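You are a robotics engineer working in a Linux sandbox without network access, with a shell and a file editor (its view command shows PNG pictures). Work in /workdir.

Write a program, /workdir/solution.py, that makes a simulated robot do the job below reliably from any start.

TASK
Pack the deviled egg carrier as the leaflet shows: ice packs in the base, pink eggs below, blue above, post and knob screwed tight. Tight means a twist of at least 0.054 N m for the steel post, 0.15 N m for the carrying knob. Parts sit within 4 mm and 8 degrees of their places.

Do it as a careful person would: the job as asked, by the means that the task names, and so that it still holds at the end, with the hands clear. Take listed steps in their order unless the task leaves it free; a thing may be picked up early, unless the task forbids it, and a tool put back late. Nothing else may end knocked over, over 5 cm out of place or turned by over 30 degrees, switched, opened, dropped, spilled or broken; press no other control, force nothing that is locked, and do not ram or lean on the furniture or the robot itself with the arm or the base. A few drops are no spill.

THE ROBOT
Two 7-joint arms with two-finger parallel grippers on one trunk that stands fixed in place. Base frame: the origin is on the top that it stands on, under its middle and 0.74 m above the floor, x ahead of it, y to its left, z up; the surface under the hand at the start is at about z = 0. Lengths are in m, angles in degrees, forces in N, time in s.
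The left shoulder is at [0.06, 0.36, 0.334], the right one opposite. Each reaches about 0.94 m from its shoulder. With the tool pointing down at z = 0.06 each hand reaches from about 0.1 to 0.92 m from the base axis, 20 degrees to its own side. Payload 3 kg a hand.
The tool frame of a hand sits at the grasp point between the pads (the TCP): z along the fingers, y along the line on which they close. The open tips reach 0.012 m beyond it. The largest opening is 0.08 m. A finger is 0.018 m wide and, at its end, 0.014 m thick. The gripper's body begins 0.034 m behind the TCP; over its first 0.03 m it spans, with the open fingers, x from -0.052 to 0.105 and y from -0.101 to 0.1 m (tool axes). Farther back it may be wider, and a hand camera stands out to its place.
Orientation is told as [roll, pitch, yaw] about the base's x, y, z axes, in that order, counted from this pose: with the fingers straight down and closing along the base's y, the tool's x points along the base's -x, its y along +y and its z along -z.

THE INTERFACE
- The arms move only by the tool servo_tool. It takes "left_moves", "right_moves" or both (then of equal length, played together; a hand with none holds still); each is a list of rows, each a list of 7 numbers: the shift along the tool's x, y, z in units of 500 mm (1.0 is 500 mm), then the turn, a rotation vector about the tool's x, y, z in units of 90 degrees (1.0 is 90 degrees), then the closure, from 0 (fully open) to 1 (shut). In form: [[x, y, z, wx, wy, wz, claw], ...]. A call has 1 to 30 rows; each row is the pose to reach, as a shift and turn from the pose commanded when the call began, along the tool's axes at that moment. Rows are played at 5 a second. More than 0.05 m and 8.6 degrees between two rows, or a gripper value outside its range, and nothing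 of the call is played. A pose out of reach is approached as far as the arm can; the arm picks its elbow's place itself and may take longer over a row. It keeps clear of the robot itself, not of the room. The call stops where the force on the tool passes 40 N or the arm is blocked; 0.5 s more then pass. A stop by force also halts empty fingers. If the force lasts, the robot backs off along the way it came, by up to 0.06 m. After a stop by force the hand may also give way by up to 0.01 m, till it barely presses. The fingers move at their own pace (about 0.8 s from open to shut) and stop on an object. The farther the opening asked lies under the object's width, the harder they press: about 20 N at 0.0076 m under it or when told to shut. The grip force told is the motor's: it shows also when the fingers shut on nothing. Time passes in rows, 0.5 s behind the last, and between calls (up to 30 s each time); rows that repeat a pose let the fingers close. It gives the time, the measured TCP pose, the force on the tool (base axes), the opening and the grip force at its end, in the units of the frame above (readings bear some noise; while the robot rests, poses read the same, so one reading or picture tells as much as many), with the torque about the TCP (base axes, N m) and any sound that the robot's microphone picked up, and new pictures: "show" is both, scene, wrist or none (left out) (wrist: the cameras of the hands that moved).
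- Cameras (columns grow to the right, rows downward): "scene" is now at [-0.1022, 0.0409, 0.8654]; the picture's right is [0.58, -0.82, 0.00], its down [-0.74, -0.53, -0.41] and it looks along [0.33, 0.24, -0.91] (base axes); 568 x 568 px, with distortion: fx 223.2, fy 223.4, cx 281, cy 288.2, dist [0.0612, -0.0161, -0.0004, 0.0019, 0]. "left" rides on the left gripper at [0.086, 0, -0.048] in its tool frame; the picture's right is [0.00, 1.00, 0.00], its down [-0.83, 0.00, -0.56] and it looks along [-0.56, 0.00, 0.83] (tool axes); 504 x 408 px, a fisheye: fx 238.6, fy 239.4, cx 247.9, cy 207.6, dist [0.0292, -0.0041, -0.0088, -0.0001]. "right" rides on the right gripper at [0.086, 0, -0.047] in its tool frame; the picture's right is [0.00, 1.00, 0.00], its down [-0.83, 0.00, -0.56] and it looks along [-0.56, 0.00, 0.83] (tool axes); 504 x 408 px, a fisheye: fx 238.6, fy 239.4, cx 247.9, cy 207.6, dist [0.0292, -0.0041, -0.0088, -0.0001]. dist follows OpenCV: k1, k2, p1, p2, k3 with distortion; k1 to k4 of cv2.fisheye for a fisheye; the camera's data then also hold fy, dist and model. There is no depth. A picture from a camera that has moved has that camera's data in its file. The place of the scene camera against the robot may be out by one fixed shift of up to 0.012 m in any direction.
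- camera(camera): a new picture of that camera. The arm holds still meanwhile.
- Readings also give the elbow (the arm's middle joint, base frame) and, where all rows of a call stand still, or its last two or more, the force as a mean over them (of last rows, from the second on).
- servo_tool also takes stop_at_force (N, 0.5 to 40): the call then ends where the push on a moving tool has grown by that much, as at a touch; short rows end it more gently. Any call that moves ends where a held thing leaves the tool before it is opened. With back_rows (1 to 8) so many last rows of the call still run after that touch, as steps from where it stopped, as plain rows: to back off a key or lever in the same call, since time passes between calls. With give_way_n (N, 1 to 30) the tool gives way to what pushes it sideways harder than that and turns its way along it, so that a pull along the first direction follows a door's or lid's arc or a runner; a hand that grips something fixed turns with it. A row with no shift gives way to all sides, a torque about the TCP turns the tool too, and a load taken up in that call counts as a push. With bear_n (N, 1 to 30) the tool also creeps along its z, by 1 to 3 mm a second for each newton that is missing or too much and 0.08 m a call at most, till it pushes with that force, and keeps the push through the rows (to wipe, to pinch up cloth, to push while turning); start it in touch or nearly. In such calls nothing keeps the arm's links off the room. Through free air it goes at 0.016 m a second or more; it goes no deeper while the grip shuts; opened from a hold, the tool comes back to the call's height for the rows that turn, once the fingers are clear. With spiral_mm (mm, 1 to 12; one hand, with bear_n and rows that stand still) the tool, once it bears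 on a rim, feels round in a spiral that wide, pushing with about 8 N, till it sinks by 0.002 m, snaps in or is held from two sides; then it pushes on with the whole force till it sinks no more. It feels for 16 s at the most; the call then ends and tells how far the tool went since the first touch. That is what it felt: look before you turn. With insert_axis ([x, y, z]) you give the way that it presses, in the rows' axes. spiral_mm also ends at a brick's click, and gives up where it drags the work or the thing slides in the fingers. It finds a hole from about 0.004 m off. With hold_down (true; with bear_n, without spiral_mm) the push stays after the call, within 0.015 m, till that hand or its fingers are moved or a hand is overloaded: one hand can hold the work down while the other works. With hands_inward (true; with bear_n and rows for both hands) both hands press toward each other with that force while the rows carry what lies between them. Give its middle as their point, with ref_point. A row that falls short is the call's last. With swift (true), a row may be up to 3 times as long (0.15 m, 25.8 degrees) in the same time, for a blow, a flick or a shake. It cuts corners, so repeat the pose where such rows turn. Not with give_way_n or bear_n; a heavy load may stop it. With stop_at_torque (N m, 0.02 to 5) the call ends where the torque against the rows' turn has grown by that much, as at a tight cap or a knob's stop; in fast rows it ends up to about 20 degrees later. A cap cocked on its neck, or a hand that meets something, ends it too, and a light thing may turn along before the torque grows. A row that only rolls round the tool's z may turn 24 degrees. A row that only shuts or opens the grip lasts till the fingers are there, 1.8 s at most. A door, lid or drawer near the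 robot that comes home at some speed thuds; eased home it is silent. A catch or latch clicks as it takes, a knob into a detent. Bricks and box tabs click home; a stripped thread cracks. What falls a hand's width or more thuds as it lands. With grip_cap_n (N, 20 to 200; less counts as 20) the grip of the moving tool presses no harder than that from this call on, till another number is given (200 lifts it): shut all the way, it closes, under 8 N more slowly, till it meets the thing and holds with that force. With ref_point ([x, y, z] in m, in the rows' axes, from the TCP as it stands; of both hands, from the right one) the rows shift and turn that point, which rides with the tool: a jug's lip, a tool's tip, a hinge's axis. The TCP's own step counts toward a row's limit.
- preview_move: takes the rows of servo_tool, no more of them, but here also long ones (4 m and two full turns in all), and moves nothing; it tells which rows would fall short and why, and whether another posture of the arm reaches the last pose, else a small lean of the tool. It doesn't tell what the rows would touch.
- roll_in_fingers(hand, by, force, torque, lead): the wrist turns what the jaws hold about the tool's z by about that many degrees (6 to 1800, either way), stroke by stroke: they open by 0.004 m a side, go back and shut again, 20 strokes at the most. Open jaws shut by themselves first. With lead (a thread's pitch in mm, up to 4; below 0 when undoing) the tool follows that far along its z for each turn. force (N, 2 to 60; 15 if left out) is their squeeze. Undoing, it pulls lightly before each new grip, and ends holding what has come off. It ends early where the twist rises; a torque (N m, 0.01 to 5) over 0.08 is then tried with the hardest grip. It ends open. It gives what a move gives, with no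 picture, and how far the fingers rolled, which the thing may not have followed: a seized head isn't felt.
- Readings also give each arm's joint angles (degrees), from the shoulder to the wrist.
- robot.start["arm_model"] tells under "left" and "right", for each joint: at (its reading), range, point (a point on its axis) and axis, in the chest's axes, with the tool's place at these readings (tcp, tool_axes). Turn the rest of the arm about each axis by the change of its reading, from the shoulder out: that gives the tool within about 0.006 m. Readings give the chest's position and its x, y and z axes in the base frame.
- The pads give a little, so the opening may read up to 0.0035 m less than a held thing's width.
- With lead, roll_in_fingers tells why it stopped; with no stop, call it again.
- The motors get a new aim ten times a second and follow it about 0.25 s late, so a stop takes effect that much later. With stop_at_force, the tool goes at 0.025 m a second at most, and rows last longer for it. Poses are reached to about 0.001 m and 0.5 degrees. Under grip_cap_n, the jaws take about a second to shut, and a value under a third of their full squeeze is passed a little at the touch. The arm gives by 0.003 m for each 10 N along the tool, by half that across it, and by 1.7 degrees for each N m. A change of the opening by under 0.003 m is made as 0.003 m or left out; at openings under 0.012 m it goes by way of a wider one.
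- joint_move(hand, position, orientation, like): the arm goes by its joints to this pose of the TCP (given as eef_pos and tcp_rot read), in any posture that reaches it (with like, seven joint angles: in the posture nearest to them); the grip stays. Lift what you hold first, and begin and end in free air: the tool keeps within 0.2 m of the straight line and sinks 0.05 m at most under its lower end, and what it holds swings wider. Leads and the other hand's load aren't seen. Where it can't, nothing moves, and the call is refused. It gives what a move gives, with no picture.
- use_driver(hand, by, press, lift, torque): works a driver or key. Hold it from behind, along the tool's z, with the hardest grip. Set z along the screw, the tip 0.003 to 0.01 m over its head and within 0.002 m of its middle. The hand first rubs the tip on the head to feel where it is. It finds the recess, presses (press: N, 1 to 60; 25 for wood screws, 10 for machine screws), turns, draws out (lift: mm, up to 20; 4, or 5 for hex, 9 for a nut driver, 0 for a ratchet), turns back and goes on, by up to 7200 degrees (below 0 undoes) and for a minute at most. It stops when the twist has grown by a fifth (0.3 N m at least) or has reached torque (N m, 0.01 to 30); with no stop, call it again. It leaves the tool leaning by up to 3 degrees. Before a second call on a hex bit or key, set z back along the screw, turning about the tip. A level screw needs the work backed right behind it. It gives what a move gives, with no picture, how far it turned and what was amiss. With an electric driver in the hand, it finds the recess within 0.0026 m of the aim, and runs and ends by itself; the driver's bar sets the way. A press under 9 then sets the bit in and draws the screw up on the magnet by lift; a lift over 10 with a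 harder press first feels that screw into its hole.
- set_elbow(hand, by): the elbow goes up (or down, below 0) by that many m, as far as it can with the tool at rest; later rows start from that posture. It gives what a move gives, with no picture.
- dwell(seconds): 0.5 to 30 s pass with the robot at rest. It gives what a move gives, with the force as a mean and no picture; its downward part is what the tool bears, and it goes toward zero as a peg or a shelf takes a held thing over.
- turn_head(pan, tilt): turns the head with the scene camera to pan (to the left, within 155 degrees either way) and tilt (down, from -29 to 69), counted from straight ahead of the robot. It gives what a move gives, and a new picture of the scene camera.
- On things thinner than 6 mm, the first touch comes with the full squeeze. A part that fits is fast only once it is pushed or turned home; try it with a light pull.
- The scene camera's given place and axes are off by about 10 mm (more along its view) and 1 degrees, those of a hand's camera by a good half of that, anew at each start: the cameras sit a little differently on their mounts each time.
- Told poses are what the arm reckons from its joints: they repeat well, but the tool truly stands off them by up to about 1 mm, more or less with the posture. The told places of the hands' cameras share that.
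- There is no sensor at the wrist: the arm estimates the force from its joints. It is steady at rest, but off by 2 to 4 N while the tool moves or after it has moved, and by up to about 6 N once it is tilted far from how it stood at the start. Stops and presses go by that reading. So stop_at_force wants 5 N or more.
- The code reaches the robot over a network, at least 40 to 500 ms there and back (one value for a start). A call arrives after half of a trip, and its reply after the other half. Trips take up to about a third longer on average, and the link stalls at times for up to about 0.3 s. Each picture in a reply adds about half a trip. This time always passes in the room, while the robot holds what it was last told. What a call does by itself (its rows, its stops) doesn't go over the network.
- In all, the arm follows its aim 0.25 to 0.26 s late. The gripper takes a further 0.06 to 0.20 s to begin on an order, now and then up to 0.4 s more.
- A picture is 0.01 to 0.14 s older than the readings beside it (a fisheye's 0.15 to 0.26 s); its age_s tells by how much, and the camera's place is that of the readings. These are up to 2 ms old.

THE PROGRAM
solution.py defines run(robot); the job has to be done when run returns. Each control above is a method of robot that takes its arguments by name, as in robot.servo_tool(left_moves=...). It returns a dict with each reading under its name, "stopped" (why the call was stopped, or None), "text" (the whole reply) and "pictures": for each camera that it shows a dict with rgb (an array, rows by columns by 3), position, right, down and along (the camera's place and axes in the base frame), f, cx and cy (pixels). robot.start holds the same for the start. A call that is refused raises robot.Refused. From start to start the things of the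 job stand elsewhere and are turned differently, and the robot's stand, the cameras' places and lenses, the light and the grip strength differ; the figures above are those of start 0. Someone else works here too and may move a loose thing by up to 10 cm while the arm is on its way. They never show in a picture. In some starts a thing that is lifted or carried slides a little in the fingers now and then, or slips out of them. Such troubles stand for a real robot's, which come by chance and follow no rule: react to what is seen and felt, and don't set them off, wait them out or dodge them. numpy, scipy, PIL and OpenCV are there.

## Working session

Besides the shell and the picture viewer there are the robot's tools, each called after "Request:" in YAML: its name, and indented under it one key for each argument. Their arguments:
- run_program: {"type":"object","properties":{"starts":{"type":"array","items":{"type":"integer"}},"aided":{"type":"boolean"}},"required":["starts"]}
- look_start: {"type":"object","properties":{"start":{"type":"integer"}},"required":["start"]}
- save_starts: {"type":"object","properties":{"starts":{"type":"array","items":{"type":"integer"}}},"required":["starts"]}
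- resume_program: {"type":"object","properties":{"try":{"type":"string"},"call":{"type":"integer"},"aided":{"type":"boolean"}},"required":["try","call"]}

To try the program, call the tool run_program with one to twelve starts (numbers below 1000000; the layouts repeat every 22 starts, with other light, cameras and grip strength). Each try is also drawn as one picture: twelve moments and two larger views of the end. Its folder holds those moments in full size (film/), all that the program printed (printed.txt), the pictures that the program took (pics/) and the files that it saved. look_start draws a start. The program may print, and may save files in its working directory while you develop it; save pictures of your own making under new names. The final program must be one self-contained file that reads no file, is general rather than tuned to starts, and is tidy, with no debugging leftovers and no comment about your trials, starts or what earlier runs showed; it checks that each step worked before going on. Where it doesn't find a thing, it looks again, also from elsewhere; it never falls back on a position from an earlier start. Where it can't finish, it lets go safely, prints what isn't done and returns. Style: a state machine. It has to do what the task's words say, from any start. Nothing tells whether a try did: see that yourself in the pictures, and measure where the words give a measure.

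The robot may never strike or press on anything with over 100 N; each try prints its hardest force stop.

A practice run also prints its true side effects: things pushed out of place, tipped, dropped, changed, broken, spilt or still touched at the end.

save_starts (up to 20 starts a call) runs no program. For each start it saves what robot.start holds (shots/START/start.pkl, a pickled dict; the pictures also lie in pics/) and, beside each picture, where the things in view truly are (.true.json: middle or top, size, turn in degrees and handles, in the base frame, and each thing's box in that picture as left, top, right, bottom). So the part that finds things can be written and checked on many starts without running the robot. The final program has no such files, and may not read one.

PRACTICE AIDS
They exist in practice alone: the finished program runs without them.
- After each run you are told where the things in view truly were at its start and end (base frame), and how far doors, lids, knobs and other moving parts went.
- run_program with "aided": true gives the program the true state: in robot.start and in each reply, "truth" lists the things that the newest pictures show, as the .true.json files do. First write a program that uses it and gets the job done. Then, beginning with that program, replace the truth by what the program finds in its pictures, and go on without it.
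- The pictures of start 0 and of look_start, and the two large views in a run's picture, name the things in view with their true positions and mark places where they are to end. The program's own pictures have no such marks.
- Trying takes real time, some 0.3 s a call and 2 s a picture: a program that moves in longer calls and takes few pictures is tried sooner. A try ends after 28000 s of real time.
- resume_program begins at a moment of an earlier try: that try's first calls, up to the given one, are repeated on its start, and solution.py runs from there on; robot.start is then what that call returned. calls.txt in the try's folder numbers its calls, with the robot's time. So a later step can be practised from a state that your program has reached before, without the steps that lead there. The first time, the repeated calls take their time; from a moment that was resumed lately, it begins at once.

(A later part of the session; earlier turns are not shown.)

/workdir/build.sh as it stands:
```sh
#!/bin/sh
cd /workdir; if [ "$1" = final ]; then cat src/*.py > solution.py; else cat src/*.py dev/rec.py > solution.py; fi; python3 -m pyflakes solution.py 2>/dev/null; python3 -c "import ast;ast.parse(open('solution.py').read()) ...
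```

```bash
cd /workdir && cat src/f_rig.py src/g_table.py
```

```text
# ---------------------------------------------------------------------------------------------------------------------
# The robot's controls
# ---------------------------------------------------------------------------------------------------------------------

FULL_OPENING = .08
TOUCH = 7.


class Trouble(Exception):
    """A step did not go as planned."""


class Rig:
    """The robot's controls in terms of poses, and its latest readings."""

    def __init__(self, robot):
        self.robot, self.state = robot, dict(robot.start)
        self.cameras = {name: Camera() for name in HANDS + ('scene',)}
        self.asked = {hand: self.opening(hand) for hand in HANDS}
        self.mounts = {}
        for hand in HANDS:
            picture, frame = robot.start['pictures'][hand], np.eye(4)
            frame[:3] = np.array([picture[key] for key in ('right', 'down', 'along', 'position')]).T
            self.mounts[hand] = np.linalg.inv(self.tool(hand)) @ frame

    def call(self, name, **arguments):
        try:
            reply = getattr(self.robot, name)(**arguments)
        except self.robot.Refused as refusal:
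            raise Trouble(f'{name} was refused: {refusal}') from refusal
        self.state.update(reply)
        return reply

    def tool(self, hand):
        roll, pitch, yaw = self.state[hand + '_tcp_rot']
        return pose(*self.state[hand + '_eef_pos'], yaw, pitch, roll) @ DOWN

    def joints(self, hand):
        return np.array(self.state[hand + '_joint angles'], float)

    def opening(self, hand):
        return float(self.state[hand + '_gripper_width'])

    def grip_force(self, hand):
        return float(self.state[hand + '_grip_force'])

    def twist(self, hand):
        """The torque about the upright with which the work resists a clockwise turn."""
        return float(self.state[hand + '_moment'][2])

    def view_of(self, name, picture):
        parts = [TRUNK_BALLS]
        for hand in HANDS:
            if hand == name:
                parts += [arm_balls(hand, link_frames(hand, self.joints(hand)), (0, 1, 2, 3)),
                          placed_balls(self.tool(hand), finger_balls(self.opening(hand))) - (0, 0, 0, .005)]
            else:
                parts.append(whole_arm(hand, self.joints(hand)))
        return View(picture, self.cameras[name], np.vstack(parts) + (0, 0, 0, .008))

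    def look(self, name):
        return self.view_of(name, self.call('camera', camera=name)['pictures'][name])

    def aim(self, hand, target, heading, lean, distance):
        """The tool pose at which the hand's camera looks at a point."""
        tool = pose(yaw=heading) @ DOWN @ pose(pitch=lean)
        return shifted(tool, target - (tool @ self.mounts[hand] @ (0, 0, distance, 1))[:3])

    def swing(self, hand, goal, splits=3):
        """Goes straight in joint space, in pieces so short that the arm has no cause to seek a way of its own."""
        start = self.joints(hand)
        track = tool_at(hand, np.linspace(start, goal, 13))[:, :3, 3]
        bow = np.linalg.norm(track - np.linspace(track[0], track[-1], 13), axis=1).max()
        if not splits or (bow < .12 and track[:, 2].min() > track[[0, -1], 2].min() - .03):
            tool = tool_at(hand, goal) @ DOWN
            try:
                reply = self.call('joint_move', hand=hand, position=tool[:3, 3].tolist(), like=goal.tolist(),
                                  orientation=Rotation.from_matrix(tool[:3, :3]).as_euler('xyz', True).tolist())
            except Trouble:
                if not splits:
                    raise
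            else:
                if reply['stopped']:
                    raise Trouble(f'the {hand} arm was stopped on its way: {reply["stopped"]}')
                return
        self.swing(hand, (start + goal) / 2, splits - 1)
        self.swing(hand, goal, splits - 1)

    def glide(self, hand, tool):
        """Goes a short way through free air, in the posture that the arm has."""
        joints = nearest_posture(hand, tool, self.joints(hand), 45)
        if joints is None:
            self.slide(hand, [tool], stop_at_force=TOUCH)
        else:
            self.swing(hand, joints)

    def slide(self, hand, goals, step=.015, opening=None, **options):
        """Moves the tool straight from pose to pose. Tells why it was stopped, if it was."""
        if opening is not None:
            self.asked[hand] = float(np.clip(opening, 0, FULL_OPENING))
        start = last = self.tool(hand)
        rows = []
        for goal in goals:
            count = int(max(np.linalg.norm((goal - last)[:3, 3]) / step, turn_between(last, goal) / 7)) + 1
            for move in np.linalg.inv(start) @ between(last, goal, np.arange(1, count + 1) / count):
                turn = Rotation.from_matrix(move[:3, :3]).as_rotvec()
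                rows.append([*(move[:3, 3] / .5).tolist(), *(turn * 2 / np.pi).tolist(),
                             1 - self.asked[hand] / FULL_OPENING])
            last = goal
        return self.call('servo_tool', **{hand + '_moves': rows}, **options)['stopped']

    def set_opening(self, hand, opening, **options):
        self.slide(hand, [self.tool(hand)], opening=opening, **options)


# ---------------------------------------------------------------------------------------------------------------------
# What is known about the table
# ---------------------------------------------------------------------------------------------------------------------

STOCK = {BASE: 1, TRAY: 2, COVER: 1, PACK: 2, KNOB: 1, PINK: 4, BLUE: 4, BOARD: 1, BLOCK: 1}
POST_IN_BLOCK = pose(z=.004)


@dataclass(eq=False)
class Thing:
    kind: Kind
    frame: np.ndarray
    home: bool = False  # whether it is known to sit right, or to be tight


class Table:
    """The walls, the things that lie loose, and the stack: the carrier's base with all that is packed on it."""

    def __init__(self, walls):
        self.walls = walls
        self.stands, self.clutter, self.loose, self.stack = [], [], [], []

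    @property
    def base(self):
        return self.stack[0]

    def things(self, without=()):
        return [thing for thing in self.loose + self.stack if thing not in without]

    def lying(self, kind):
        return [thing for thing in self.loose if thing.kind is kind]

    def boxes(self, without=()):
        filled = [each for thing in self.things(without) for each in boxes_of(thing.kind, thing.frame)]
        return self.stands + self.clutter + filled

    def note(self, thing, frame):
        """Takes note of a thing's new pose. The stack moves as one."""
        change = frame @ np.linalg.inv(thing.frame)
        for each in self.stack if thing in self.stack else [thing]:
            each.frame = change @ each.frame

    def level_at(self, frame):
        """The height of what a small thing stands on: the board or the table."""
        boards = [boxes_of(BOARD, board.frame)[0] for board in self.lying(BOARD)]
        return max([0.] + [each[6] for each in boards if plan_distance(frame[:3, 3], np.array(each))[0] < 0])


def level(frame, height=None):
    return pose(frame[0, 3], frame[1, 3], frame[2, 3] if height is None else height, yaw_of(frame))


def hidden_by(things):
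    """A test of which points a view cannot see for the things in front of them."""
    def hidden(view, points):
        lines = points[:, None] + np.linspace(0, 1, 50)[:, None] ** 1.5 * (view.place - points)[:, None]
        out = np.zeros(len(points), bool)
        for thing in things:
            own = carried(np.linalg.inv(thing.frame), lines)
            if np.linalg.norm(own, axis=-1).min() < .15:
                for half_x, half_y, top, corner in thing.kind.tiers:
                    inside = plan_distance(own, np.array([0, 0, 0, half_x, half_y, corner]))[0] < .002
                    inside &= (own[..., 2] > -.002) & (own[..., 2] < top + .002)
                    out |= inside.any(1) & ~inside[:, 0]
        return out
    return hidden


def sighted(thing, views, table, doubt=FLAT, pivot=SAME):
    """A thing's pose as some views show it, or None if it is not where it is thought to be.

    The doubt is counted along the axes of a pivot, which is a pose in the thing's frame.
    """
    back = np.linalg.inv(pivot)
    pieces = [(carried(back, points), look, roughness) for points, look, roughness in thing.kind.outlines]
    frame, agreement, count = fit(pieces, thing.frame @ pivot, views, doubt, hidden=hidden_by(table.things([thing])))
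    return frame @ back if agreement > .35 and count > 10 else None


def find_stack(views, table):
    """Finds the partly packed carrier again: where it was, or else by its topmost broad part. Tells if it did."""
    top = [thing for thing in table.stack if thing.kind in (BASE, TRAY, COVER)][-1]
    xs, ys = (np.arange(middle - .25, middle + .25, CELL) for middle in top.frame[:2, 3])
    for guess in [top.frame] + [frame for frame, _ in candidates(top.kind, views, xs, ys, 3, top.frame[2, 3])]:
        was = top.frame
        table.note(top, pose(*guess[:3, 3], yaw_of(was) + wrapped(yaw_of(guess) - yaw_of(was), 180)))
        frame = sighted(table.base, views_of(views, guess), table)
        if frame is not None:
            table.note(table.base, frame)
            return True
        table.note(top, was)
    return False


def settled(egg, views, table):
    """An egg's pose, set flat on what it stands on unless it clearly leans."""
    if tilt_of(egg.frame) > 14:
        return egg.frame
    return fit(egg.kind.outlines, level(egg.frame, table.level_at(egg.frame)), views_of(views, egg.frame), FLAT)[0]


def take_stock(views, table):
    """Finds all that is not yet packed, and what else is in the way. Gives the kinds of which some are missing."""
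    xs, ys = np.arange(-.05, table.walls[0], CELL), np.arange(-.55, table.walls[1], CELL)
    table.stands, table.clutter, table.loose = find_stands(views, table.walls), [], []
    missing = [BASE] if table.stack and not find_stack(views, table) else []
    for kind, count in STOCK.items():
        count -= sum(thing.kind is kind for thing in table.stack)
        taken = ROBOT_FEET + (table.stands if kind is BOARD else table.boxes(table.lying(BOARD)))
        found = [Thing(kind, frame) for frame in find(kind, views, xs, ys, count, taken)] if count else []
        (table.stack if kind is BASE else table.loose).extend(found)
        if len(found) < count:
            missing.append(kind)
    for egg in table.lying(PINK) + table.lying(BLUE):
        egg.frame = settled(egg, views, table)
    if not any(thing.kind is POST for thing in table.stack):
        table.loose += [Thing(POST, block.frame @ POST_IN_BLOCK) for block in table.lying(BLOCK)]
    table.clutter = find_clutter(views, table.walls, ROBOT_FEET + table.boxes())
    return missing
```

```bash
cd /workdir && cat src/h_plan.py src/i_steps.py
```

```text
# ---------------------------------------------------------------------------------------------------------------------
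# Planning: which hand takes a thing how, and by way of which spot
# ---------------------------------------------------------------------------------------------------------------------

HOVER = .075
AWKWARD = 4.5


@dataclass(frozen=True, eq=False)
class Grip:
    tool: np.ndarray  # the tool's pose in the thing's frame
    width: float
    cost: float


@dataclass(frozen=True, eq=False)
class Handling:
    grips: list
    play: float            # how much wider than the thing the fingers open to take it
    release: float         # how much wider they open to let it go
    rise: float = .04      # the straight lift that takes it clear
    tips: tuple = (SAME,)  # poses, from how it lies, into which the closing fingers may tip it


def grips(height, yaws, leans, width, along=0., cost=0.):
    return [Grip(pose(along, 0, height, yaw) @ DOWN @ pose(pitch=lean), width, cost + (lean / 40) ** 2 + (lean < 0) / 2)
            for yaw in yaws for lean in leans]


def egg_grips(yaw):
    width = np.hypot(.054 * np.sin(np.radians(yaw)), .041 * np.cos(np.radians(yaw)))
    cost = 1.2 * abs(np.sin(np.radians(2 * yaw))) + .7 * abs(np.sin(np.radians(yaw)))
    return [grip for height, extra in ((.02, 0), (.023, .6))
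            for grip in grips(height, [yaw], (0, 15, 30, 45, -15), width, cost=cost + extra)]


def tipped(roll):
    """An ice pack tipped about one of its long lower edges."""
    edge = -np.sign(roll) * .011
    return pose(y=edge, z=.001) @ pose(roll=roll) @ pose(y=-edge)


ALL_ROUND = range(0, 360, 15)
EGG_HANDLING = Handling([grip for yaw in ALL_ROUND for grip in egg_grips(yaw)], .013, .007)
HANDLING = {
    BASE: Handling(grips(.025, (80, 90, 100, 260, 270, 280), (0, 10, 20, -10), .024), .012, .011, .045),
    PACK: Handling([grip for along in (-.026, .026) for grip in grips(.022, (0, 180), (0, 15, -15), .0293, along)],
                   .016, .005, tips=(SAME, tipped(12), tipped(-12), tipped(20), tipped(-20))),
    TRAY: Handling(grips(.04, ALL_ROUND, (0, 12, 24, -12), .0215), .02, .012),
    PINK: EGG_HANDLING,
    BLUE: EGG_HANDLING,
    POST: Handling(grips(.099, ALL_ROUND, (0, 15, 30, 45, -15), .0113), .022, .018, .05),
    COVER: Handling(grips(.1065, ALL_ROUND, (0,), .0338) + grips(.1085, ALL_ROUND, (12, -12), .0338, cost=1), .02, .016),
    KNOB: Handling(grips(.025, ALL_ROUND, (0, 12, 24, -12), .0367), .018, .014),
}


@dataclass(frozen=True, eq=False)
class Goal:
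    frames: list           # poses, all as good, at which a thing may be let go
    rise: float = .04      # from how far above it is lowered
    inside: tuple = ()     # things into which the fingers reach
    upright: bool = False  # whether the tool has to point straight down


@dataclass(frozen=True, eq=False)
class Landing:
    """A tool pose at a thing, with the postures before and after: drawn back empty, and raised with the load."""
    tool: np.ndarray
    hover: np.ndarray
    raised: np.ndarray
    cost: float


@dataclass(frozen=True, eq=False)
class Plan:
    hand: str
    thing: Thing
    grip: Grip
    goal: Goal
    take: Landing
    put: Landing
    cost: float


def load_balls(kind, in_tool):
    """Small balls spread through a held thing, in the tool's frame."""
    points = []
    for half_x, half_y, top, corner in kind.tiers:
        steps = [np.linspace(-half, half, 2 * int(half / .03) + 3) for half in (half_x - .003, half_y - .003)]
        grid = np.array(list(itertools.product(*steps, np.linspace(.004, top - .003, int(top / .04) + 2))))
        points.append(grid[plan_distance(grid, np.array([0, 0, 0, half_x, half_y, corner]))[0] < 0])
    points = carried(in_tool, np.vstack(points))
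    return np.column_stack([points, np.full(len(points), .0035)])


def carrier_box(frame, grown=0.):
    """The room that the carrier takes while it is packed."""
    return box(frame, .079 + grown, .071 + grown, .105, .004 + grown)


def unease(hand, places):
    """How far places on the table lie outside the ring in which an arm works well with the tool upright."""
    reach = np.linalg.norm(np.asarray(places)[..., :2] - SHOULDER[hand][:2], axis=-1)
    return (.36 - reach).clip(0) + (reach - .68).clip(0)


def estimates(space, tools, openings, rise):
    """For tool poses, a lower bound of the cost of landing there: infinite where the hand or the reach forbids it."""
    tracks = np.stack([tools @ pose(z=-back) for back in (0, .02, .045, HOVER)]
                      + [shifted(tools, (0, 0, rise * share)) for share in (.4, 1)], 1)
    shapes = np.array([hand_shape(opening) for opening in openings])[:, None]
    costs = np.full(len(tools), np.inf)
    for i in np.flatnonzero(space.tool_gap(tracks[:, :1], shapes)[:, 0] > 0):
        options = postures(space.hand, tools[i])
        if len(options) and (gap := space.tool_gap(tracks[i], shapes[i]).min()) > 0:
            costs[i] = strain(options).min() + 2 * max(0., 1 - gap / .007) ** 2
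    return costs


def landings(space, tool, rise, estimate):
    """A few unlike ways for the arm to land at a tool pose."""
    found, options = [], space.free_postures(tool)
    least = strain(postures(space.hand, tool)).min()
    for _ in range(8):
        if not len(options) or len(found) > 2:
            break
        joints, unlike = options[0], 10
        ends = [nearest_posture(space.hand, end, joints, 45) for end in (tool @ pose(z=-HOVER), shifted(tool, (0, 0, rise)))]
        if all(end is not None for end in ends):
            gap = space.arm_gap(link_frames(space.hand, [joints, *ends])).min()
            if gap > 0:
                found.append(Landing(tool, *ends, estimate + strain([joints, *ends]).max() - least + max(0., 1 - gap / .02)))
                unlike = 60
        options = options[np.abs(options - joints).max(1) > unlike]
    return found


@dataclass(eq=False)
class Take:
    """One way to take a thing up. The arm's postures are only worked out once they are wanted."""
    space: Space
    grip: Grip
    tool: np.ndarray
    rise: float
    estimate: float

    @cached_property
    def landings(self):
        return landings(self.space, self.tool, self.rise, self.estimate)


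def easiest(takes):
    """The way to take a thing that costs least once the arm's postures are worked out, and that cost."""
    best = None, np.inf
    for take in takes:
        if take.estimate < best[1] - .2:
            best = min([best] + [(take, landing.cost) for landing in take.landings], key=lambda each: each[1])
    return best


class Planner:
    def __init__(self, table, parked):
        self.table, self.parked = table, parked

    def space(self, hand, without=(), extra=(), **options):
        return Space(hand, self.table.walls, [*self.table.boxes(without), *extra], self.parked[OTHER[hand]], **options)

    def loaded_space(self, hand, thing, in_tool, opening):
        return self.space(hand, self.riders(thing), opening=opening, load=load_balls(thing.kind, in_tool),
                          load_up=in_tool[:3, 2])

    def riders(self, thing):
        return self.table.stack if thing in self.table.stack else [thing]

    def takes(self, thing, extra=()):
        """The ways to take a thing up, the likeliest first."""
        handling, found = HANDLING[thing.kind], []
        ways = list(itertools.product(handling.grips, handling.tips))
        tools = np.array([thing.frame @ tip @ grip.tool for grip, tip in ways])
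        for hand in HANDS:
            space = self.space(hand, self.riders(thing), extra)
            costs = estimates(space, tools, [grip.width + handling.play for grip, _ in ways], handling.rise)
            found += [Take(space, grip, tool, handling.rise, cost + grip.cost + tilt_of(tip) / 15)
                      for cost, (grip, tip), tool in zip(costs, ways, tools) if cost < np.inf]
        return sorted(found, key=lambda take: take.estimate)

    def direct(self, thing, goal, takes, joints=None, limit=np.inf):
        """The cheapest plan to bring a thing to a goal in one grip. Given the arms' joints, the routes are checked.

        The search works out a take, then a tool pose at the goal, then the routes, always where the cost is least.
        """
        spaces = {hand: self.space(hand, [*self.riders(thing), *goal.inside]) for hand in HANDS}
        order, routes = itertools.count(), 0
        queue = [(take.estimate, next(order), take) for take in takes if not goal.upright or tilt_of(take.grip.tool) < 1]
        while queue and queue[0][0] < limit and routes < 6 and next(order) < 2500:
            item = heapq.heappop(queue)[2]
            if isinstance(item, Plan):
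                if joints is None or self.has_routes(item, joints[item.hand]):
                    return item
                routes += 1
            elif isinstance(item, Take):
                tools = np.array(goal.frames) @ item.grip.tool
                openings = [item.grip.width + HANDLING[thing.kind].release] * len(tools)
                costs = estimates(spaces[item.space.hand], tools, openings, goal.rise) if item.landings else ()
                for cost, tool in sorted(zip(costs, tools), key=lambda each: each[0])[:4]:
                    heapq.heappush(queue, (item.landings[0].cost + cost, next(order), (item, tool, cost)))
            else:
                take, tool, cost = item
                for up, down in itertools.product(take.landings, landings(spaces[take.space.hand], tool, goal.rise, cost)):
                    change = np.abs(up.raised - down.raised)
                    if change[:6].max() < 130:
                        plan = Plan(take.space.hand, thing, take.grip, goal, up, down, up.cost + down.cost + change.max() / 300)
                        heapq.heappush(queue, (plan.cost, next(order), plan))
        return None

    def has_routes(self, plan, joints):
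        empty = self.space(plan.hand, opening=plan.grip.width + HANDLING[plan.thing.kind].play)
        loaded = self.loaded_space(plan.hand, plan.thing, np.linalg.inv(plan.grip.tool), plan.grip.width)
        return bool(loaded.route(plan.take.raised, plan.put.raised) and empty.route(joints, plan.take.hover))

    def free_spots(self, thing, hands, kept_free):
        """Poses on the bare table where a thing has room, within easy reach of some hands; the best first."""
        boxes = np.array(ROBOT_FEET + self.table.boxes([thing]) + list(kept_free))
        places = table_grid(np.arange(.1, self.table.walls[0] - .12, .015), np.arange(-.3, self.table.walls[1] - .08, .015))
        places, spots = places.reshape(-1, 3), []
        for yaw in (0, 45, 90, 135) if thing.kind.turns else (0,):
            underside = load_balls(thing.kind, pose(yaw=yaw))
            underside = underside[underside[:, 2] == underside[:, 2].min()]
            gaps = box_gap(np.pad(places, ((0, 0), (0, 1)))[:, None] + underside, boxes)
            costs = 15 * sum(unease(hand, places) for hand in hands) - 25 * gaps + np.linalg.norm(places - thing.frame[:3, 3], axis=1)
            costs[gaps < .01] = np.inf
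            for _ in range(6):
                best = np.argmin(costs)
                if costs[best] < np.inf:
                    spots.append((costs[best], pose(*places[best], yaw)))
                    costs[np.linalg.norm(places - places[best], axis=1) < .05] = np.inf
        return [frame for _, frame in sorted(spots, key=lambda spot: spot[0])]

    def by_way_of_spot(self, thing, goal, takes, joints, kept_free, limit=np.inf):
        """The plan that sets a thing down on a spot from which it gets to its goal well, or None."""
        take = easiest(takes)[0]
        if not take or thing.kind in (BASE, POST):
            return None
        hands = {take.space.hand, min(HANDS, key=lambda hand: unease(hand, goal.frames[0][:3, 3]))}
        best, lying, found = None, thing.frame, 0
        for spot in self.free_spots(thing, hands, kept_free)[:16]:
            frames = [spot @ turn @ tip for tip in HANDLING[thing.kind].tips[:3]
                      for turn in ([SAME, HALF_TURN] if thing.kind.turns else [pose(yaw=yaw) for yaw in ALL_ROUND[::2]])]
            first = self.direct(thing, Goal(frames), takes, joints, limit - 1)
            if first:
                thing.frame = spot
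                second = self.direct(thing, goal, self.takes(thing), limit=limit - first.cost)
                thing.frame = lying
                if second:
                    best, limit, found = first, first.cost + second.cost, found + 1
            if found > 1:
                break
        return best

    def upright_over(self, thing, height, opening):
        """The hand and the landing that set the tool upright at some height in a packed part, with room to turn it."""
        tools, found = np.array([thing.frame @ pose(z=height, yaw=yaw) @ DOWN for yaw in ALL_ROUND]), []
        for hand in HANDS:
            space = self.space(hand, [thing, self.table.base])
            for tool, cost in zip(tools, estimates(space, tools, [opening] * len(tools), HOVER)):
                for landing in landings(space, tool, HOVER, cost) if cost < np.inf else ():
                    off_middle = abs(landing.hover[6] - (JOINT_LOW[6] + JOINT_HIGH[6]) / 2)
                    found.append((landing.cost + off_middle / 60 + 30 * unease(hand, tool[:3, 3]), hand, landing))
        if not found:
            raise Trouble(f'no hand gets at the {thing.kind.name} from above')
        return min(found, key=lambda each: each[0])[1:]

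    def toward(self, things, goal, joints):
        """The next move that brings one of some like things to a goal or nearer to it, or None."""
        takes = {thing: self.takes(thing) for thing in things}
        things = sorted((thing for thing in things if takes[thing]), key=lambda thing: takes[thing][0].estimate)
        best, kept_free = None, [carrier_box(self.table.base.frame, .03)]
        for thing in things:
            best = self.direct(thing, goal, takes[thing], joints, best.cost - .5 if best else np.inf) or best
        for thing in things if not best or best.cost > AWKWARD else ():
            first = self.by_way_of_spot(thing, goal, takes[thing], joints, kept_free, best.cost if best else np.inf)
            if first:
                return first
        return best


# ---------------------------------------------------------------------------------------------------------------------
# The leaflet's steps, and where on the table to do them
# ---------------------------------------------------------------------------------------------------------------------

@dataclass(frozen=True, eq=False)
class Step:
    name: str
    kind: Kind
    guide: int          # the part of the stack, counted from the base, on which its seats are given
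    seats: tuple        # the poses on that part at which it may be at home
    drop: np.ndarray    # its pose, from the seat, when it is let go
    rise: float         # from how far above that it is lowered
    slack: float        # how far short of that it may stop and still be let go


def egg_steps(kind, tray):
    return [Step(kind.name, kind, tray, (pose(x, y, .003),), pose(z=.003), .045, .004)
            for x, y in itertools.product((.039, -.039), (.036, -.036))]


SMALL_PARTS = (PACK, TRAY, PINK, BLUE, KNOB)
LOWER_TRAY, UPPER_TRAY, LID = 3, 9, 14
PACK_STEP = Step('ice pack', PACK, 0, (pose(0, .034, .006), pose(0, -.034, .006, 180)),
                 pose(0, .0018, .0039, roll=15), .05, .007)
STEPS = [PACK_STEP, PACK_STEP,
         Step('lower tray', TRAY, 0, (pose(z=.028),), SAME, .045, .009),
         *egg_steps(PINK, LOWER_TRAY),
         Step('post', POST, LOWER_TRAY, (pose(z=-.008),), pose(z=.004), .062, .012),
         Step('upper tray', TRAY, 0, (pose(z=.07),), pose(z=.002), .09, .064),
         *egg_steps(BLUE, UPPER_TRAY),
         Step('cover', COVER, 0, (pose(z=.024),), SAME, .135, .013),
         Step('knob', KNOB, LID, (pose(z=.107),), pose(z=.008), .035, .005)]


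def free_seats(step, table):
    seats = [table.stack[step.guide].frame @ seat for seat in step.seats]
    return [seat for seat in seats if not any(thing.kind is PACK is step.kind and apart(thing.frame, seat) < .02 for thing in table.stack)]


def goal_of(step, table):
    turns = [SAME, HALF_TURN] if step.kind.turns else [pose(yaw=yaw) for yaw in ALL_ROUND[::2]]
    return Goal([seat @ step.drop @ turn for seat in free_seats(step, table) for turn in turns], step.rise,
                table.stack[:1] if step.kind is PACK else (), step.kind is KNOB)


def room_at(frames, boxes):
    """How far the carrier would stand from any of some boxes, at each of some poses."""
    points = carried(frames, table_grid(np.linspace(-.079, .079, 9), np.linspace(-.071, .071, 9)).reshape(-1, 3))
    return plan_distance(points[:, :, None], np.array(boxes))[0].min((1, 2))


def work_places(table):
    """Poses at which the arms can pack the carrier with the tool upright, once small things are cleared; best first."""
    base = table.base.frame
    places = table_grid(np.arange(.15, table.walls[0] - .25, .01), np.arange(-.2, table.walls[1] - .2, .01)).reshape(-1, 3)
    places = np.vstack([base[:3, 3], places[np.linalg.norm(places - base[:3, 3], axis=1) < .25]])
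    frames = np.tile(pose(yaw=90 * round(yaw_of(base) / 90)), (len(places), 1, 1))
    frames[0], frames[1:, :3, 3] = base, places[1:]
    uneasy = np.array([unease(hand, places) for hand in HANDS])
    costs = np.linalg.norm(places - places[0], axis=1) + 40 * uneasy.min(0)
    costs[1:] += 1
    near = [each for each in table.clutter if np.hypot(*(each[:2] - base[:2, 3])) < .4]
    room = room_at(frames, ROBOT_FEET + table.stands + near)
    costs[room < np.where(np.arange(len(room)), .035, .025)] = np.inf
    for thing in table.loose:
        room = room_at(frames, boxes_of(thing.kind, thing.frame))
        room[0] += .02
        if thing.kind in SMALL_PARTS:
            costs += (room < .006) * (3. if thing.kind is TRAY else .7) + 10 * (.025 - room).clip(0, .019)
        else:
            costs[room < (.004 if thing.kind is BOARD else .05)] = np.inf
        far = np.array([[np.linalg.norm((thing.frame[:3, 3] - SHOULDER[hand])[:2]) > .74] for hand in HANDS])
        costs += .5 * np.maximum(far, (uneasy / .06).clip(0, 1)).min(0)
    return [frames[i] for i in np.argsort(costs)[:30] if costs[i] < np.inf]


def making_room(planner, joints):
    """The next move that gets the base to a good place to work at, or None if there is nothing to gain.

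    Things that lie on that place, or that the packed carrier would shut in, are set aside first.
    """
    table = planner.table
    for place in work_places(table)[::6]:
        room, moved = [carrier_box(place)], apart(place, table.base.frame) > 0
        for thing in [thing for thing in table.loose if thing.kind in SMALL_PARTS]:
            gap = room_at(place[None], boxes_of(thing.kind, thing.frame))[0]
            in_the_way = moved and gap < .006
            if in_the_way or (gap < .06 and easiest(planner.takes(thing, room))[1] > 3):
                above = Goal([shifted(place, (0, 0, .11))])
                plan = planner.by_way_of_spot(thing, above, planner.takes(thing), joints, [carrier_box(place, .05)])
                if plan:
                    return plan
                if in_the_way:
                    break
        else:
            if not moved:
                return None
            plan = planner.direct(table.base, Goal([place, place @ HALF_TURN], .045), planner.takes(table.base), joints)
            if plan:
                return plan
    return None


def next_move(planner, joints):
    """The next move of the job, and the step that it completes, if any."""
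    table = planner.table
    step = STEPS[len(table.stack) - 1]
    astray = [thing for thing in table.lying(step.kind) if apart(thing.frame, table.base.frame) < .07]
    goal = goal_of(step, table)
    plan = making_room(planner, joints) if len(table.stack) == LOWER_TRAY and not astray else None
    plan = plan or planner.toward(astray or table.lying(step.kind), goal, joints)
    if not plan and step.kind is PACK:
        plan = making_room(planner, joints)
    return plan, step if plan and plan.goal is goal else None
```

```bash
cd /workdir && cat src/j_job.py; cat dev/q8.py dev/rec.py dev/resume.py
```

```text
# ---------------------------------------------------------------------------------------------------------------------
# The state machine
# ---------------------------------------------------------------------------------------------------------------------

PARKING = {'left': (.42, .33, .6), 'right': (.42, -.5, .6)}
# The survey's views: x, share of the way across an arm's strip of the table, turn, lean and distance of the camera.
SURVEY = ((.2, 1, 0, 32, .4), (.42, 1, -70, 15, .36), (.36, .5, -150, 15, .4),
          (.2, 0, -60, 30, .38), (.42, 0, 70, 15, .36), (.5, .5, 0, 0, .36))
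TRIES = 6
FINGER_TIP = .012
EGG_GRIP = 2.2
SEATED = .0018
THREAD_PITCH_MM = 1.25
IN_HAND = np.array([.003, .0015, .003, .005, .06, .04])


@dataclass(frozen=True)
class Thread:
    turns: int       # full turns after which it must have come home
    stop: float      # the twist in N m at which the running-in ends
    extra: float     # the further turn that makes it tight


THREADS = {POST: Thread(8, .1, 40), KNOB: Thread(12, .3, 70)}


class Packer:
    """Each state is a method that returns the next state. Trouble in any of them leads to recover."""

    def __init__(self, robot):
        self.rig = Rig(robot)
        self.table = self.planner = self.plan = self.step = None
        self.parked = {}
        self.holding = False
        self.failures = 0

    def run(self):
        state = self.get_bearings
        while state:
            try:
                state = state()
            except Trouble as trouble:
                self.say(f'trouble in {state.__name__}: {trouble}')
                self.failures += 1
                if state == self.give_up:
                    return
                state = self.recover if self.failures < TRIES and self.planner else self.give_up

    def say(self, words):
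        print(f'{self.rig.state["time"]:5.0f} s  {words}')

    # States ----------------------------------------------------------------------------------------------------------

    def get_bearings(self):
        """Finds the walls, before any arm moves."""
        rig = self.rig
        views = [rig.view_of(hand, rig.state['pictures'][hand]) for hand in HANDS]
        for pan in (None, 35, 0, 65):
            if pan is not None:
                views.append(rig.view_of('scene', rig.call('turn_head', pan=pan, tilt=60)['pictures']['scene']))
            learn_wood(views)
            walls = find_walls(views)
            if walls is not None:
                break
        else:
            raise Trouble('the walls are not to be seen')
        self.table = Table(walls - .012)
        for hand in HANDS:
            self.parked[hand] = Space(hand, self.table.walls, []).free_postures(pose(*PARKING[hand]) @ DOWN, .01)[0]
        self.planner = Planner(self.table, self.parked)
        return self.survey

    def survey(self):
        """Looks over the table with both hand cameras, and again from other sides while something is missing."""
        table, views = self.table, []
        for round_ in range(3):
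            views += self.look_round(round_)
            if not table.stack:
                calibrate(views)
                for view in views:
                    view.aim()
                learn_wood(views)
                walls = find_walls(views)
                table.walls = table.walls if walls is None else walls
            missing = take_stock(views, table)
            if not missing:
                break
            self.say('not found: ' + ', '.join(kind.name for kind in missing))
        if not table.stack:
            raise Trouble('the base is not to be found')
        return self.choose

    def choose(self):
        stack = self.table.stack
        if stack[-1].kind in THREADS and not stack[-1].home:
            return self.screw
        if len(stack) > len(STEPS):
            return self.finish
        self.plan, self.step = next_move(self.planner, {hand: self.rig.joints(hand) for hand in HANDS})
        if self.plan is None:
            raise Trouble(f'no way is found to bring the {STEPS[len(stack) - 1].name} to its place')
        if self.step and self.step.kind is TRAY and any(thing.kind is PACK and not thing.home for thing in stack):
            return self.press
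        return self.take

    def take(self):
        """Looks at the thing from close by, then grips and lifts it."""
        rig, table, plan = self.rig, self.table, self.plan
        hand, thing, handling = plan.hand, plan.thing, HANDLING[plan.thing.kind]
        self.reach(hand, plan.take.hover, plan.grip.width + handling.play)
        seen = min(table.lying(BLOCK), key=lambda block: apart(block.frame, thing.frame)) if thing.kind is POST else thing
        change = self.look_for(seen, [rig.look(hand)], FLAT if tilt_of(seen.frame) < 1 else FREE / 4)
        if seen is not thing:
            table.note(thing, change @ thing.frame)
        tool = change @ plan.take.tool
        if apart(tool, plan.take.tool) > .006 or turn_between(tool, plan.take.tool) > 12:
            return self.choose
        self.approach(hand, tool)
        self.grip(hand, thing, plan.grip.width)
        self.holding = True
        self.lift(handling.rise)
        return self.put

    def put(self):
        """Carries the thing to its goal, aims by one picture of both, lowers it and lets go."""
        rig, table, plan, step = self.rig, self.table, self.plan, self.step
        hand, thing = plan.hand, plan.thing
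        in_tool = np.linalg.inv(plan.grip.tool)
        space = self.planner.loaded_space(hand, thing, in_tool, plan.grip.width)
        self.travel(hand, self.viewpoint(space), space)
        self.check_hold()
        table.note(thing, rig.tool(hand) @ in_tool)
        view, aim = rig.look(hand), plan.put.tool @ in_tool
        if step:
            aim = self.look_for(table.stack[step.guide], [view]) @ aim
        pivot = pose(*plan.grip.tool[:3, 3], yaw_of(plan.grip.tool @ pose(yaw=90)) - 90)
        held = sighted(thing, [view], table, IN_HAND * (1, 1, 1, 1, 1, 1 if thing.kind.turns else .001), pivot)
        if held is not None:
            in_tool = np.linalg.inv(rig.tool(hand)) @ held
        self.travel(hand, plan.put.raised, space)
        tool = aim @ np.linalg.inv(in_tool)
        short = self.lower(tool, plan.goal.rise, step.slack if step else .006)
        if step and (thing.kind is COVER or step is STEPS[LOWER_TRAY - 1]):
            short = self.work_in(hand, tool[2, 3], 1.5)
        if step and thing.kind is KNOB:
            self.turn(hand, 90, bear_n=5)
        table.note(thing, aim)
        self.let_go(hand, plan.grip.width + HANDLING[thing.kind].release)
        self.say(f'{step.name if step else thing.kind.name + " (moved)"} let go {short * 1000:.1f} mm short')
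        if step:
            return self.check
        table.note(thing, level(aim, 0.))
        self.look_for(thing, [rig.look(hand)])
        return self.choose

    def check(self):
        """Looks whether the thing that was let go sits in its place."""
        table, step, thing = self.table, self.step, self.plan.thing
        view, guide = self.rig.look(self.plan.hand), table.stack[step.guide]
        seat = min(free_seats(step, table), key=lambda each: apart(each, thing.frame))
        thing.frame = seat
        seat = self.look_for(guide, [view]) @ seat
        thing.frame = seat
        if thing.kind not in THREADS:
            seen = sighted(thing, [view], table, FREE / 4)
            if seen is None:
                raise Trouble(f'the {step.name} is not seen in its place')
            off = np.linalg.inv(seat) @ seen
            self.say(f'   off by {(off[:3, 3] * 1000).round(1)} mm, turned {yaw_of(off):.1f}, tilted {tilt_of(off):.1f}')
            if thing.kind is TRAY:
                thing.frame = level(seen, seat[2, 3])
        table.loose.remove(thing)
        table.stack.append(thing)
        self.failures = 0
        return self.choose

    def press(self):
        """Feels with shut fingers whether an ice pack is down between its brackets, and works it in."""
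        pack = next(thing for thing in self.table.stack if thing.kind is PACK and not thing.home)
        hand, landing = self.planner.upright_over(pack, PACK.tiers[0][2] + FINGER_TIP, 0.)
        self.reach(hand, landing.hover, 0.)
        tool = self.look_for(self.table.base, [self.rig.look(hand)]) @ landing.tool
        self.rig.glide(hand, tool @ pose(z=-.025))
        self.feel_to(hand, tool @ pose(z=.002))
        short = self.work_in(hand, tool[2, 3], 0.)
        self.say(f'ice pack pressed, {short * 1000:.1f} mm short')
        self.rig.slide(hand, [tool @ pose(z=-.03)], step=.01)
        self.rig.swing(hand, landing.hover)
        pack.home = True
        return self.choose

    def screw(self):
        """Runs the post or the knob in till it stops, then turns it tight."""
        rig, table, thing = self.rig, self.table, self.table.stack[-1]
        thread, handling = THREADS[thing.kind], HANDLING[thing.kind]
        grip = handling.grips[0]
        opening = grip.width + handling.play
        hand, landing = self.planner.upright_over(thing, grip.tool[2, 3] + .004, opening)
        self.reach(hand, landing.hover, opening)
        guide = table.stack[STEPS[len(table.stack) - 2].guide]
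        tool = self.look_for(guide, [rig.look(hand)]) @ landing.tool
        self.approach(hand, tool)
        for _ in range(0, thread.turns, 2):
            reply = rig.call('roll_in_fingers', hand=hand, by=720, force=15, torque=thread.stop, lead=THREAD_PITCH_MM)
            rig.asked[hand] = rig.opening(hand)
            self.say(f'   {reply["stopped"]}')
            tool[:3, 3] = rig.tool(hand)[:3, 3]
            rig.set_opening(hand, opening)
            rig.swing(hand, nearest_posture(hand, tool, landing.hover, 180))
            if reply['stopped']:
                break
        else:
            raise Trouble(f'the {thing.kind.name} does not come home')
        self.grip(hand, thing, grip.width)
        self.turn(hand, thread.extra, bear_n=6)
        self.say(f'{thing.kind.name} turned tight, twist {rig.twist(hand):.2f} N m')
        self.let_go(hand, opening)
        self.look_for(guide, [rig.look(hand)])
        thing.home, self.failures = True, 0
        return self.choose

    def finish(self):
        for hand in HANDS:
            self.park(hand)
        self.say('the carrier is packed')

    def recover(self):
        """Puts back what is held and draws the hands clear, to look at the table afresh."""
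        self.empty_hands()
        return self.survey

    def give_up(self):
        done = len(self.table.stack) - 1 if self.table and self.table.stack else 0
        undone = [f'tightening the {thing.kind.name}' for thing in (self.table.stack if done else ())
                  if thing.kind in THREADS and not thing.home]
        self.say('not done: ' + ', '.join(undone + [step.name for step in STEPS[done:]]))
        if self.planner:
            self.empty_hands()
            for hand in HANDS:
                self.park(hand)

    # Going about -----------------------------------------------------------------------------------------------------

    def free_space(self, hand, blanket=False):
        """The room for an empty hand. Under a blanket, all of the table counts as taken."""
        walls = self.table.walls
        boxes = [box(pose(.45, .3), .35, 1.2, .14), box(pose(walls[0] - .1, .3), .1, 1.2, .14, slope=STAND_SLOPE)]
        return Space(hand, walls, self.table.boxes() + (boxes if blanket or not self.table.stack else []),
                     self.rig.joints(OTHER[hand]), self.rig.opening(hand))

    def travel(self, hand, joints, space):
        if np.abs(self.rig.joints(hand) - joints).max() < 2:
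            return
        way = space.route(self.rig.joints(hand), joints)
        if way is None:
            raise Trouble(f'the {hand} arm finds no free way')
        for stop in way:
            self.rig.swing(hand, stop)

    def park(self, hand):
        if np.abs(self.rig.joints(hand) - self.parked[hand]).max() > 8:
            self.travel(hand, self.parked[hand], self.free_space(hand))

    def reach(self, hand, joints, opening):
        self.park(OTHER[hand])
        if abs(self.rig.opening(hand) - opening) > .003:
            self.rig.set_opening(hand, opening)
        self.travel(hand, joints, self.free_space(hand))

    def viewpoint(self, space):
        """The posture from which the hand's camera sees the goal: over it, or drawn back if the load would hide it."""
        plan = self.plan
        if self.step and plan.thing.kind in (TRAY, COVER):
            over = tool_at(plan.hand, plan.put.raised)
            for back, up in itertools.product((.11, .08, .05), (.02, .06)):
                tool = shifted(over, pose(yaw=yaw_of(over))[:3, :3] @ (-back, 0, up))
                joints = nearest_posture(plan.hand, tool, plan.put.raised)
                if joints is not None and space.gap(joints) > .01:
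                    return joints
        return plan.put.raised

    def look_round(self, round_):
        """Views of the table from above. Each round takes them from other sides."""
        rig, views = self.rig, []
        changes = sorted(itertools.product((0, .05, .1), (0, -.05, -.1), (0, 25, -25, 50, -50), (0, -12, 12), (0, .05)),
                         key=lambda change: np.abs(change) @ (20, 20, 1 / 25, 1 / 12, 20))
        for hand, near, far, side in (('left', .2, self.table.walls[1] - .22, 1), ('right', .1, -.24, -1)):
            self.park(OTHER[hand])
            space = self.free_space(hand, blanket=True)
            for x, share, turn, lean, distance in SURVEY:
                target = np.array([x + (0, -.05, .05)[round_], near + share * (far - near), 0])
                heading = np.degrees(np.arctan2(*(target - SHOULDER[hand])[1::-1])) + side * turn + (0, 60, -60)[round_]
                for dx, dy, more_turn, more_lean, farther in changes:
                    tool = rig.aim(hand, target + (dx, dy, 0), heading + more_turn, lean + more_lean, distance + farther)
                    options = space.free_postures(tool, .01) if space.tool_gap(tool[None])[0] > .01 else []
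                    options = [joints for joints in options if strain(joints) < 1.6]
                    if options:
                        joints = min(options, key=lambda each: strain(each) + np.abs(each - rig.joints(hand)).max() / 200)
                        way = space.route(rig.joints(hand), joints)
                        if way:
                            for stop in way:
                                rig.swing(hand, stop)
                            views.append(rig.look(hand))
                            break
        return views

    def look_for(self, thing, views, doubt=FLAT):
        """Takes note of where some views show a thing, and gives the change from where it was thought to be."""
        frame = sighted(thing, views, self.table, doubt)
        if frame is None:
            raise Trouble(f'the {thing.kind.name} is not where it was')
        change = frame @ np.linalg.inv(thing.frame)
        self.table.note(thing, frame)
        return change

    # Handling --------------------------------------------------------------------------------------------------------

    def feel_to(self, hand, tool):
        """Moves the tool to a pose or till it touches something, and gives how far it stayed from that pose.

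        The arm's own friction can pass for a touch, so a stop only counts once a further try gets no nearer.
        """
        left = np.inf
        for _ in range(4):
            stopped = self.rig.slide(hand, [tool], stop_at_force=TOUCH)
            left, before = np.linalg.norm((self.rig.tool(hand) - tool)[:3, 3]), left
            if not stopped or left < .004 or left > before - .001:
                break
        return left

    def approach(self, hand, tool):
        self.rig.glide(hand, tool @ pose(z=-.035))
        if self.feel_to(hand, tool) > .004:
            raise Trouble('the fingers met something on their way down')

    def grip(self, hand, thing, width):
        """Closes the fingers: firmly on a hard thing, and on an egg only till they press lightly."""
        self.rig.set_opening(hand, width - .0065 if thing.kind in EGGS else 0.)
        if not self.has(hand, thing, width):
            raise Trouble(f'the fingers did not close on the {thing.kind.name}')

    def has(self, hand, thing, width):
        """Whether the fingers hold a thing. Where they are loose on an egg, they close a little further to tell."""
        rig = self.rig
        if thing.kind not in EGGS:
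            return abs(rig.opening(hand) - width) < .004
        for opening in np.arange(rig.opening(hand) - .0032, .029, -.0032):
            if rig.grip_force(hand) < EGG_GRIP:
                rig.set_opening(hand, opening)
        return rig.grip_force(hand) >= EGG_GRIP / 2

    def check_hold(self):
        if not self.has(self.plan.hand, self.plan.thing, self.plan.grip.width):
            self.holding = False
            raise Trouble(f'the {self.plan.thing.kind.name} has slipped out of the fingers')

    def lift(self, height):
        top = shifted(self.rig.tool(self.plan.hand), (0, 0, height))
        for _ in range(2):
            stopped = self.rig.slide(self.plan.hand, [top], step=.01)
            self.check_hold()
            if not stopped:
                return
        raise Trouble(f'the lift was stopped: {stopped}')

    def lower(self, tool, rise, slack):
        """Lowers the held thing till the tool is at a pose, feeling round for the way in if it catches on an edge."""
        rig, hand, thing = self.rig, self.plan.hand, self.plan.thing
        beyond = 0. if thing.kind in (*EGGS, PACK) else .003
        rig.slide(hand, [shifted(tool, (0, 0, rise))])
        ring = [radius * np.array([np.cos(turn), np.sin(turn), 0]) for radius in (.0011, .0022)
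                for turn in np.radians((0, 180, 60, 240, 120, 300)) + radius * 500]
        for offset in [np.zeros(3)] + ring * (thing.kind not in (*EGGS, PACK)):
            if offset.any():
                height = rig.tool(hand)[2, 3] - tool[2, 3] + .004
                rig.slide(hand, [shifted(rig.tool(hand), (0, 0, .004)), shifted(tool, offset + (0, 0, height))])
            self.feel_to(hand, shifted(tool, offset - (0, 0, beyond)))
            self.check_hold()
            short = rig.tool(hand)[2, 3] - tool[2, 3]
            if short < slack:
                return short
        raise Trouble(f'the {thing.kind.name} does not go down into its place')

    def work_in(self, hand, height, twist):
        """Bears down lightly and circles, so that a part that has caught on an edge drops, and the tool with it."""
        rig, middle = self.rig, self.rig.tool(hand)
        for radius in (.002, .0035, .005):
            middle[2, 3] = rig.tool(hand)[2, 3]
            rounds = [shifted(middle, radius * np.array([np.cos(turn), np.sin(turn), 0]))
                      for turn in np.linspace(0, 6 * np.pi, 25)]
            for tool, swing in zip(rounds, np.sin(np.linspace(0, 4 * np.pi, 25)) * twist * radius / .002):
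                tool[:3, :3] = pose(yaw=swing)[:3, :3] @ tool[:3, :3]
            rig.slide(hand, rounds + [middle] * 3, bear_n=3, insert_axis=(-middle[2, :3]).tolist())
            short = rig.tool(hand)[2, 3] - height
            if short < SEATED:
                return short
        raise Trouble('a part stays caught on an edge')

    def turn(self, hand, degrees, **options):
        """Turns what the fingers hold clockwise about the tool's axis."""
        return self.rig.slide(hand, [self.rig.tool(hand) @ pose(yaw=degrees)], **options)

    def let_go(self, hand, opening):
        self.rig.set_opening(hand, opening)
        self.holding = False
        tool = self.rig.tool(hand)
        self.rig.slide(hand, [tool @ pose(z=-.03)], step=.01)
        self.rig.glide(hand, tool @ pose(z=-HOVER))

    def empty_hands(self):
        """Sets a held thing back where it was taken, and draws back a hand that is down among the things."""
        rig, plan = self.rig, self.plan
        if self.holding and self.has(plan.hand, plan.thing, plan.grip.width):
            hand, handling = plan.hand, HANDLING[plan.thing.kind]
            tool, clear = rig.tool(hand), tool_at(hand, plan.put.raised)
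            if apart(tool, clear) < .02 and tool[2, 3] < clear[2, 3]:
                rig.slide(hand, [shifted(tool, (0, 0, clear[2, 3] - tool[2, 3]))], step=.01)
            space = self.planner.loaded_space(hand, plan.thing, np.linalg.inv(plan.grip.tool), plan.grip.width)
            self.travel(hand, plan.take.raised, space)
            self.feel_to(hand, plan.take.tool)
            self.table.note(plan.thing, level(plan.take.tool @ np.linalg.inv(plan.grip.tool)))
            self.let_go(hand, plan.grip.width + handling.release)
        self.holding = False
        for hand in HANDS:
            if self.free_space(hand, blanket=True).tool_gap(rig.tool(hand)[None])[0] < 0:
                if rig.grip_force(hand) > EGG_GRIP / 2:
                    rig.set_opening(hand, rig.opening(hand) + .012)
                rig.slide(hand, [rig.tool(hand) @ pose(z=-.03)], stop_at_force=2 * TOUCH)
                self.park(hand)


def run(robot):
    Packer(robot).run()
def probe(packer):
    rig=packer.rig; h=min(HANDS,key=lambda h:rig.tool(h)[2,3]); home=rig.tool(h); q=rig.joints(h)
    def yaws():
        T=truths(rig,h,'post','tray'); return [(t['name'][:5],t['yaw'],t['centre'][2]) for t in T if np.hypot(*(np.array(t['centre'])-home[:3,3])[:2])<.02]
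    print(yaws())
    for n in range(5):
        m=[rig.twist(h)]; rig.set_opening(h,0.); m.append(rig.twist(h))
        for k in range(5):
            rig.slide(h,[rig.tool(h)@pose(yaw=10)]); m.append(rig.twist(h))
        rig.call('dwell',seconds=2); m.append(rig.twist(h))
        rig.set_opening(h,.033); m.append(rig.twist(h)); y=yaws()
        rig.slide(h,[home@pose(yaw=-10)]); rig.slide(h,[home]); print(m,y)
    m=[]
    for k in range(5):
        rig.slide(h,[rig.tool(h)@pose(yaw=10)]); m.append(rig.twist(h))
    print('open',m); rig.slide(h,[home])
    for tq in (.1,.1,.15,.2):
        r=rig.call('roll_in_fingers',hand=h,by=180,force=15,torque=tq,lead=.01); print(tq,r['stopped'],[x for x in r['text'].split('\n') if 'rolled' in x or 'strokes' in x],yaws())
        rig.asked[h]=.033; rig.slide(h,[home])


class Recorder:
    """Development only: logs every call and reply, and every close fit."""
    def __init__(self, robot):
        import time
        self.r, self.start, self.Refused, self.log, self.t0, self.clock = robot, robot.start, robot.Refused, [('start', {}, robot.start)], time.time(), time.time
        self.fits, self.notes, self.marks = [], [], []
        if not all(h in (robot.start.get('pictures') or {}) for h in HANDS):
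            pictures = {h: self.camera(camera=h)['pictures'][h] for h in HANDS}
            self.start = dict(self.dwell(seconds=.5), pictures=pictures); self.log[0] = ('start', {}, self.start)
    def __getattr__(self, name):
        def call(**k):
            try:
                reply = getattr(self.r, name)(**k)
            except self.Refused as e:
                self.log.append((name, k, str(e))); self.notes.append((len(self.log) - 1, 'refused ' + str(e)[:150])); raise
            self.log.append((name, k, reply)); return reply
        return call
    def save(self, rig):
        import pickle, time
        cams = {n: (c.fix, c.wood) for n, c in rig.cameras.items()}
        pickle.dump(self.log, open('log.pkl', 'wb')); pickle.dump(dict(fits=self.fits, notes=self.notes, cams=cams, marks=self.marks), open('dev.pkl', 'wb'))
        open('notes.txt', 'w').write('\n'.join(f'{i:4d} {n}' for i, n in self.notes) + '\n')
        print('calls', len(self.log), 'real', round(self.clock() - self.t0), 'cpu', round(time.process_time()))


def snapshot(packer):
    t = packer.table; plain = lambda things: [dict(vars(x), kind=x.kind.name, frame=x.frame.tolist()) for x in things]
    return dict(walls=t.walls.tolist(), stands=np.array(t.stands).tolist(), clutter=np.array(t.clutter).tolist(), loose=plain(t.loose), stack=plain(t.stack),
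                parked={h: j.tolist() for h, j in packer.parked.items()}, cams={n: (c.fix.tolist(), None if c.wood is None else c.wood.tolist()) for n, c in packer.rig.cameras.items()})


def restore(packer, s):
    kinds = {k.name: k for k in (BASE, PACK, TRAY, PINK, BLUE, POST, COVER, KNOB, BLOCK, BOARD)}
    made = lambda things: [Thing(**{k: v for k, v in dict(x, kind=kinds[x['kind']], frame=np.array(x['frame'])).items() if k in Thing.__dataclass_fields__}) for x in things]
    t = packer.table = Table(np.array(s['walls'])); t.stands, t.clutter, t.loose, t.stack = s['stands'], s['clutter'], made(s['loose']), made(s['stack'])
    packer.parked.update({h: np.array(j) for h, j in s['parked'].items()}); packer.planner = Planner(t, packer.parked)
    for n, (fix, wood) in s['cams'].items(): packer.rig.cameras[n].fix, packer.rig.cameras[n].wood = np.array(fix), None if wood is None else np.array(wood)


def run(robot):
    import sys, traceback
    rec = Recorder(robot); packer = Packer(rec); G = globals(); plain = G['sighted']; look = packer.rig.look
    def looked(name):
        view = look(name); view.index = len(rec.log) - 1; return view
    def logged(thing, views, table, *a, **k):
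        out = plain(thing, views, table, *a, **k)
        f = sys._getframe(1); f = f.f_back if f.f_code.co_name == 'look_for' else f
        rec.fits.append(dict(state=f.f_code.co_name, step=len(table.stack), held=packer.holding and packer.plan.thing is thing, kind=thing.kind.name, guess=thing.frame.copy(), views=[getattr(v, 'index', None) for v in views], args=a, kw=k, out=out,
                             others=[(t.kind.name, t.frame.copy()) for t in table.things([thing])]))
        return out
    def say(words):
        rec.notes.append((len(rec.log) - 1, f'{packer.rig.state["time"]:5.0f} s  {words}'))
        if words.startswith(('trouble', 'not ', 'the carrier')): print(rec.notes[-1][1][:110])
    chosen = G['next_move']
    def moved(planner, joints):
        p, step = chosen(planner, joints)
        if p: say(f'PLAN {p.hand} {p.thing.kind.name} at {p.thing.frame[:3, 3].round(3)} lean {tilt_of(p.take.tool):.0f} width {p.grip.width:.3f} cost {p.cost:.1f} ' + ('' if step else f'to {p.put.tool[:2, 3].round(3)}'))
        return p, step
    choose = packer.choose
    def choose_():
        rec.marks.append((packer.rig.state['time'], snapshot(packer)))
        if len(packer.table.stack) >= G.get('STOP_AT', 99): return None
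        return choose()
    choose_.__name__ = 'choose'
    packer.rig.look, G['sighted'], packer.say, G['next_move'], packer.choose = looked, logged, say, moved, choose_
    if 'RESUME' in G:
        restore(packer, G['RESUME']); packer.get_bearings = choose_
    try:
        G['probe'](packer) if 'probe' in G else packer.run()
    except Exception:
        rec.notes.append((len(rec.log) - 1, traceback.format_exc())); print(traceback.format_exc()[-600:])
    finally:
        rec.save(packer.rig)
"""resume.py RUN TIME [STOP_AT] [probe file]: builds a solution that goes on from the last choose at or before that sim time."""
import sys,pickle,glob,os
d=sorted(glob.glob(f'/workdir/runs/*{sys.argv[1]}'))[-1]
t,s=[m for m in pickle.load(open(d+'/dev.pkl','rb'))['marks'] if m[0]<=float(sys.argv[2])+1][-1]
call=min((abs(float(l.split()[1])-t),-int(l.split()[0])) for l in open(d+'/calls.txt'))
os.system('/workdir/build.sh >/dev/null')
with open('/workdir/solution.py','a') as f:
    f.write(f'\nRESUME = {s!r}\n')
    if len(sys.argv)>3: f.write(f'STOP_AT = {sys.argv[3]}\n')
    if len(sys.argv)>4: f.write(open(sys.argv[4]).read())
print('try',os.path.basename(d),'call',-call[1],'time',t,'stack',len(s['stack']))
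```

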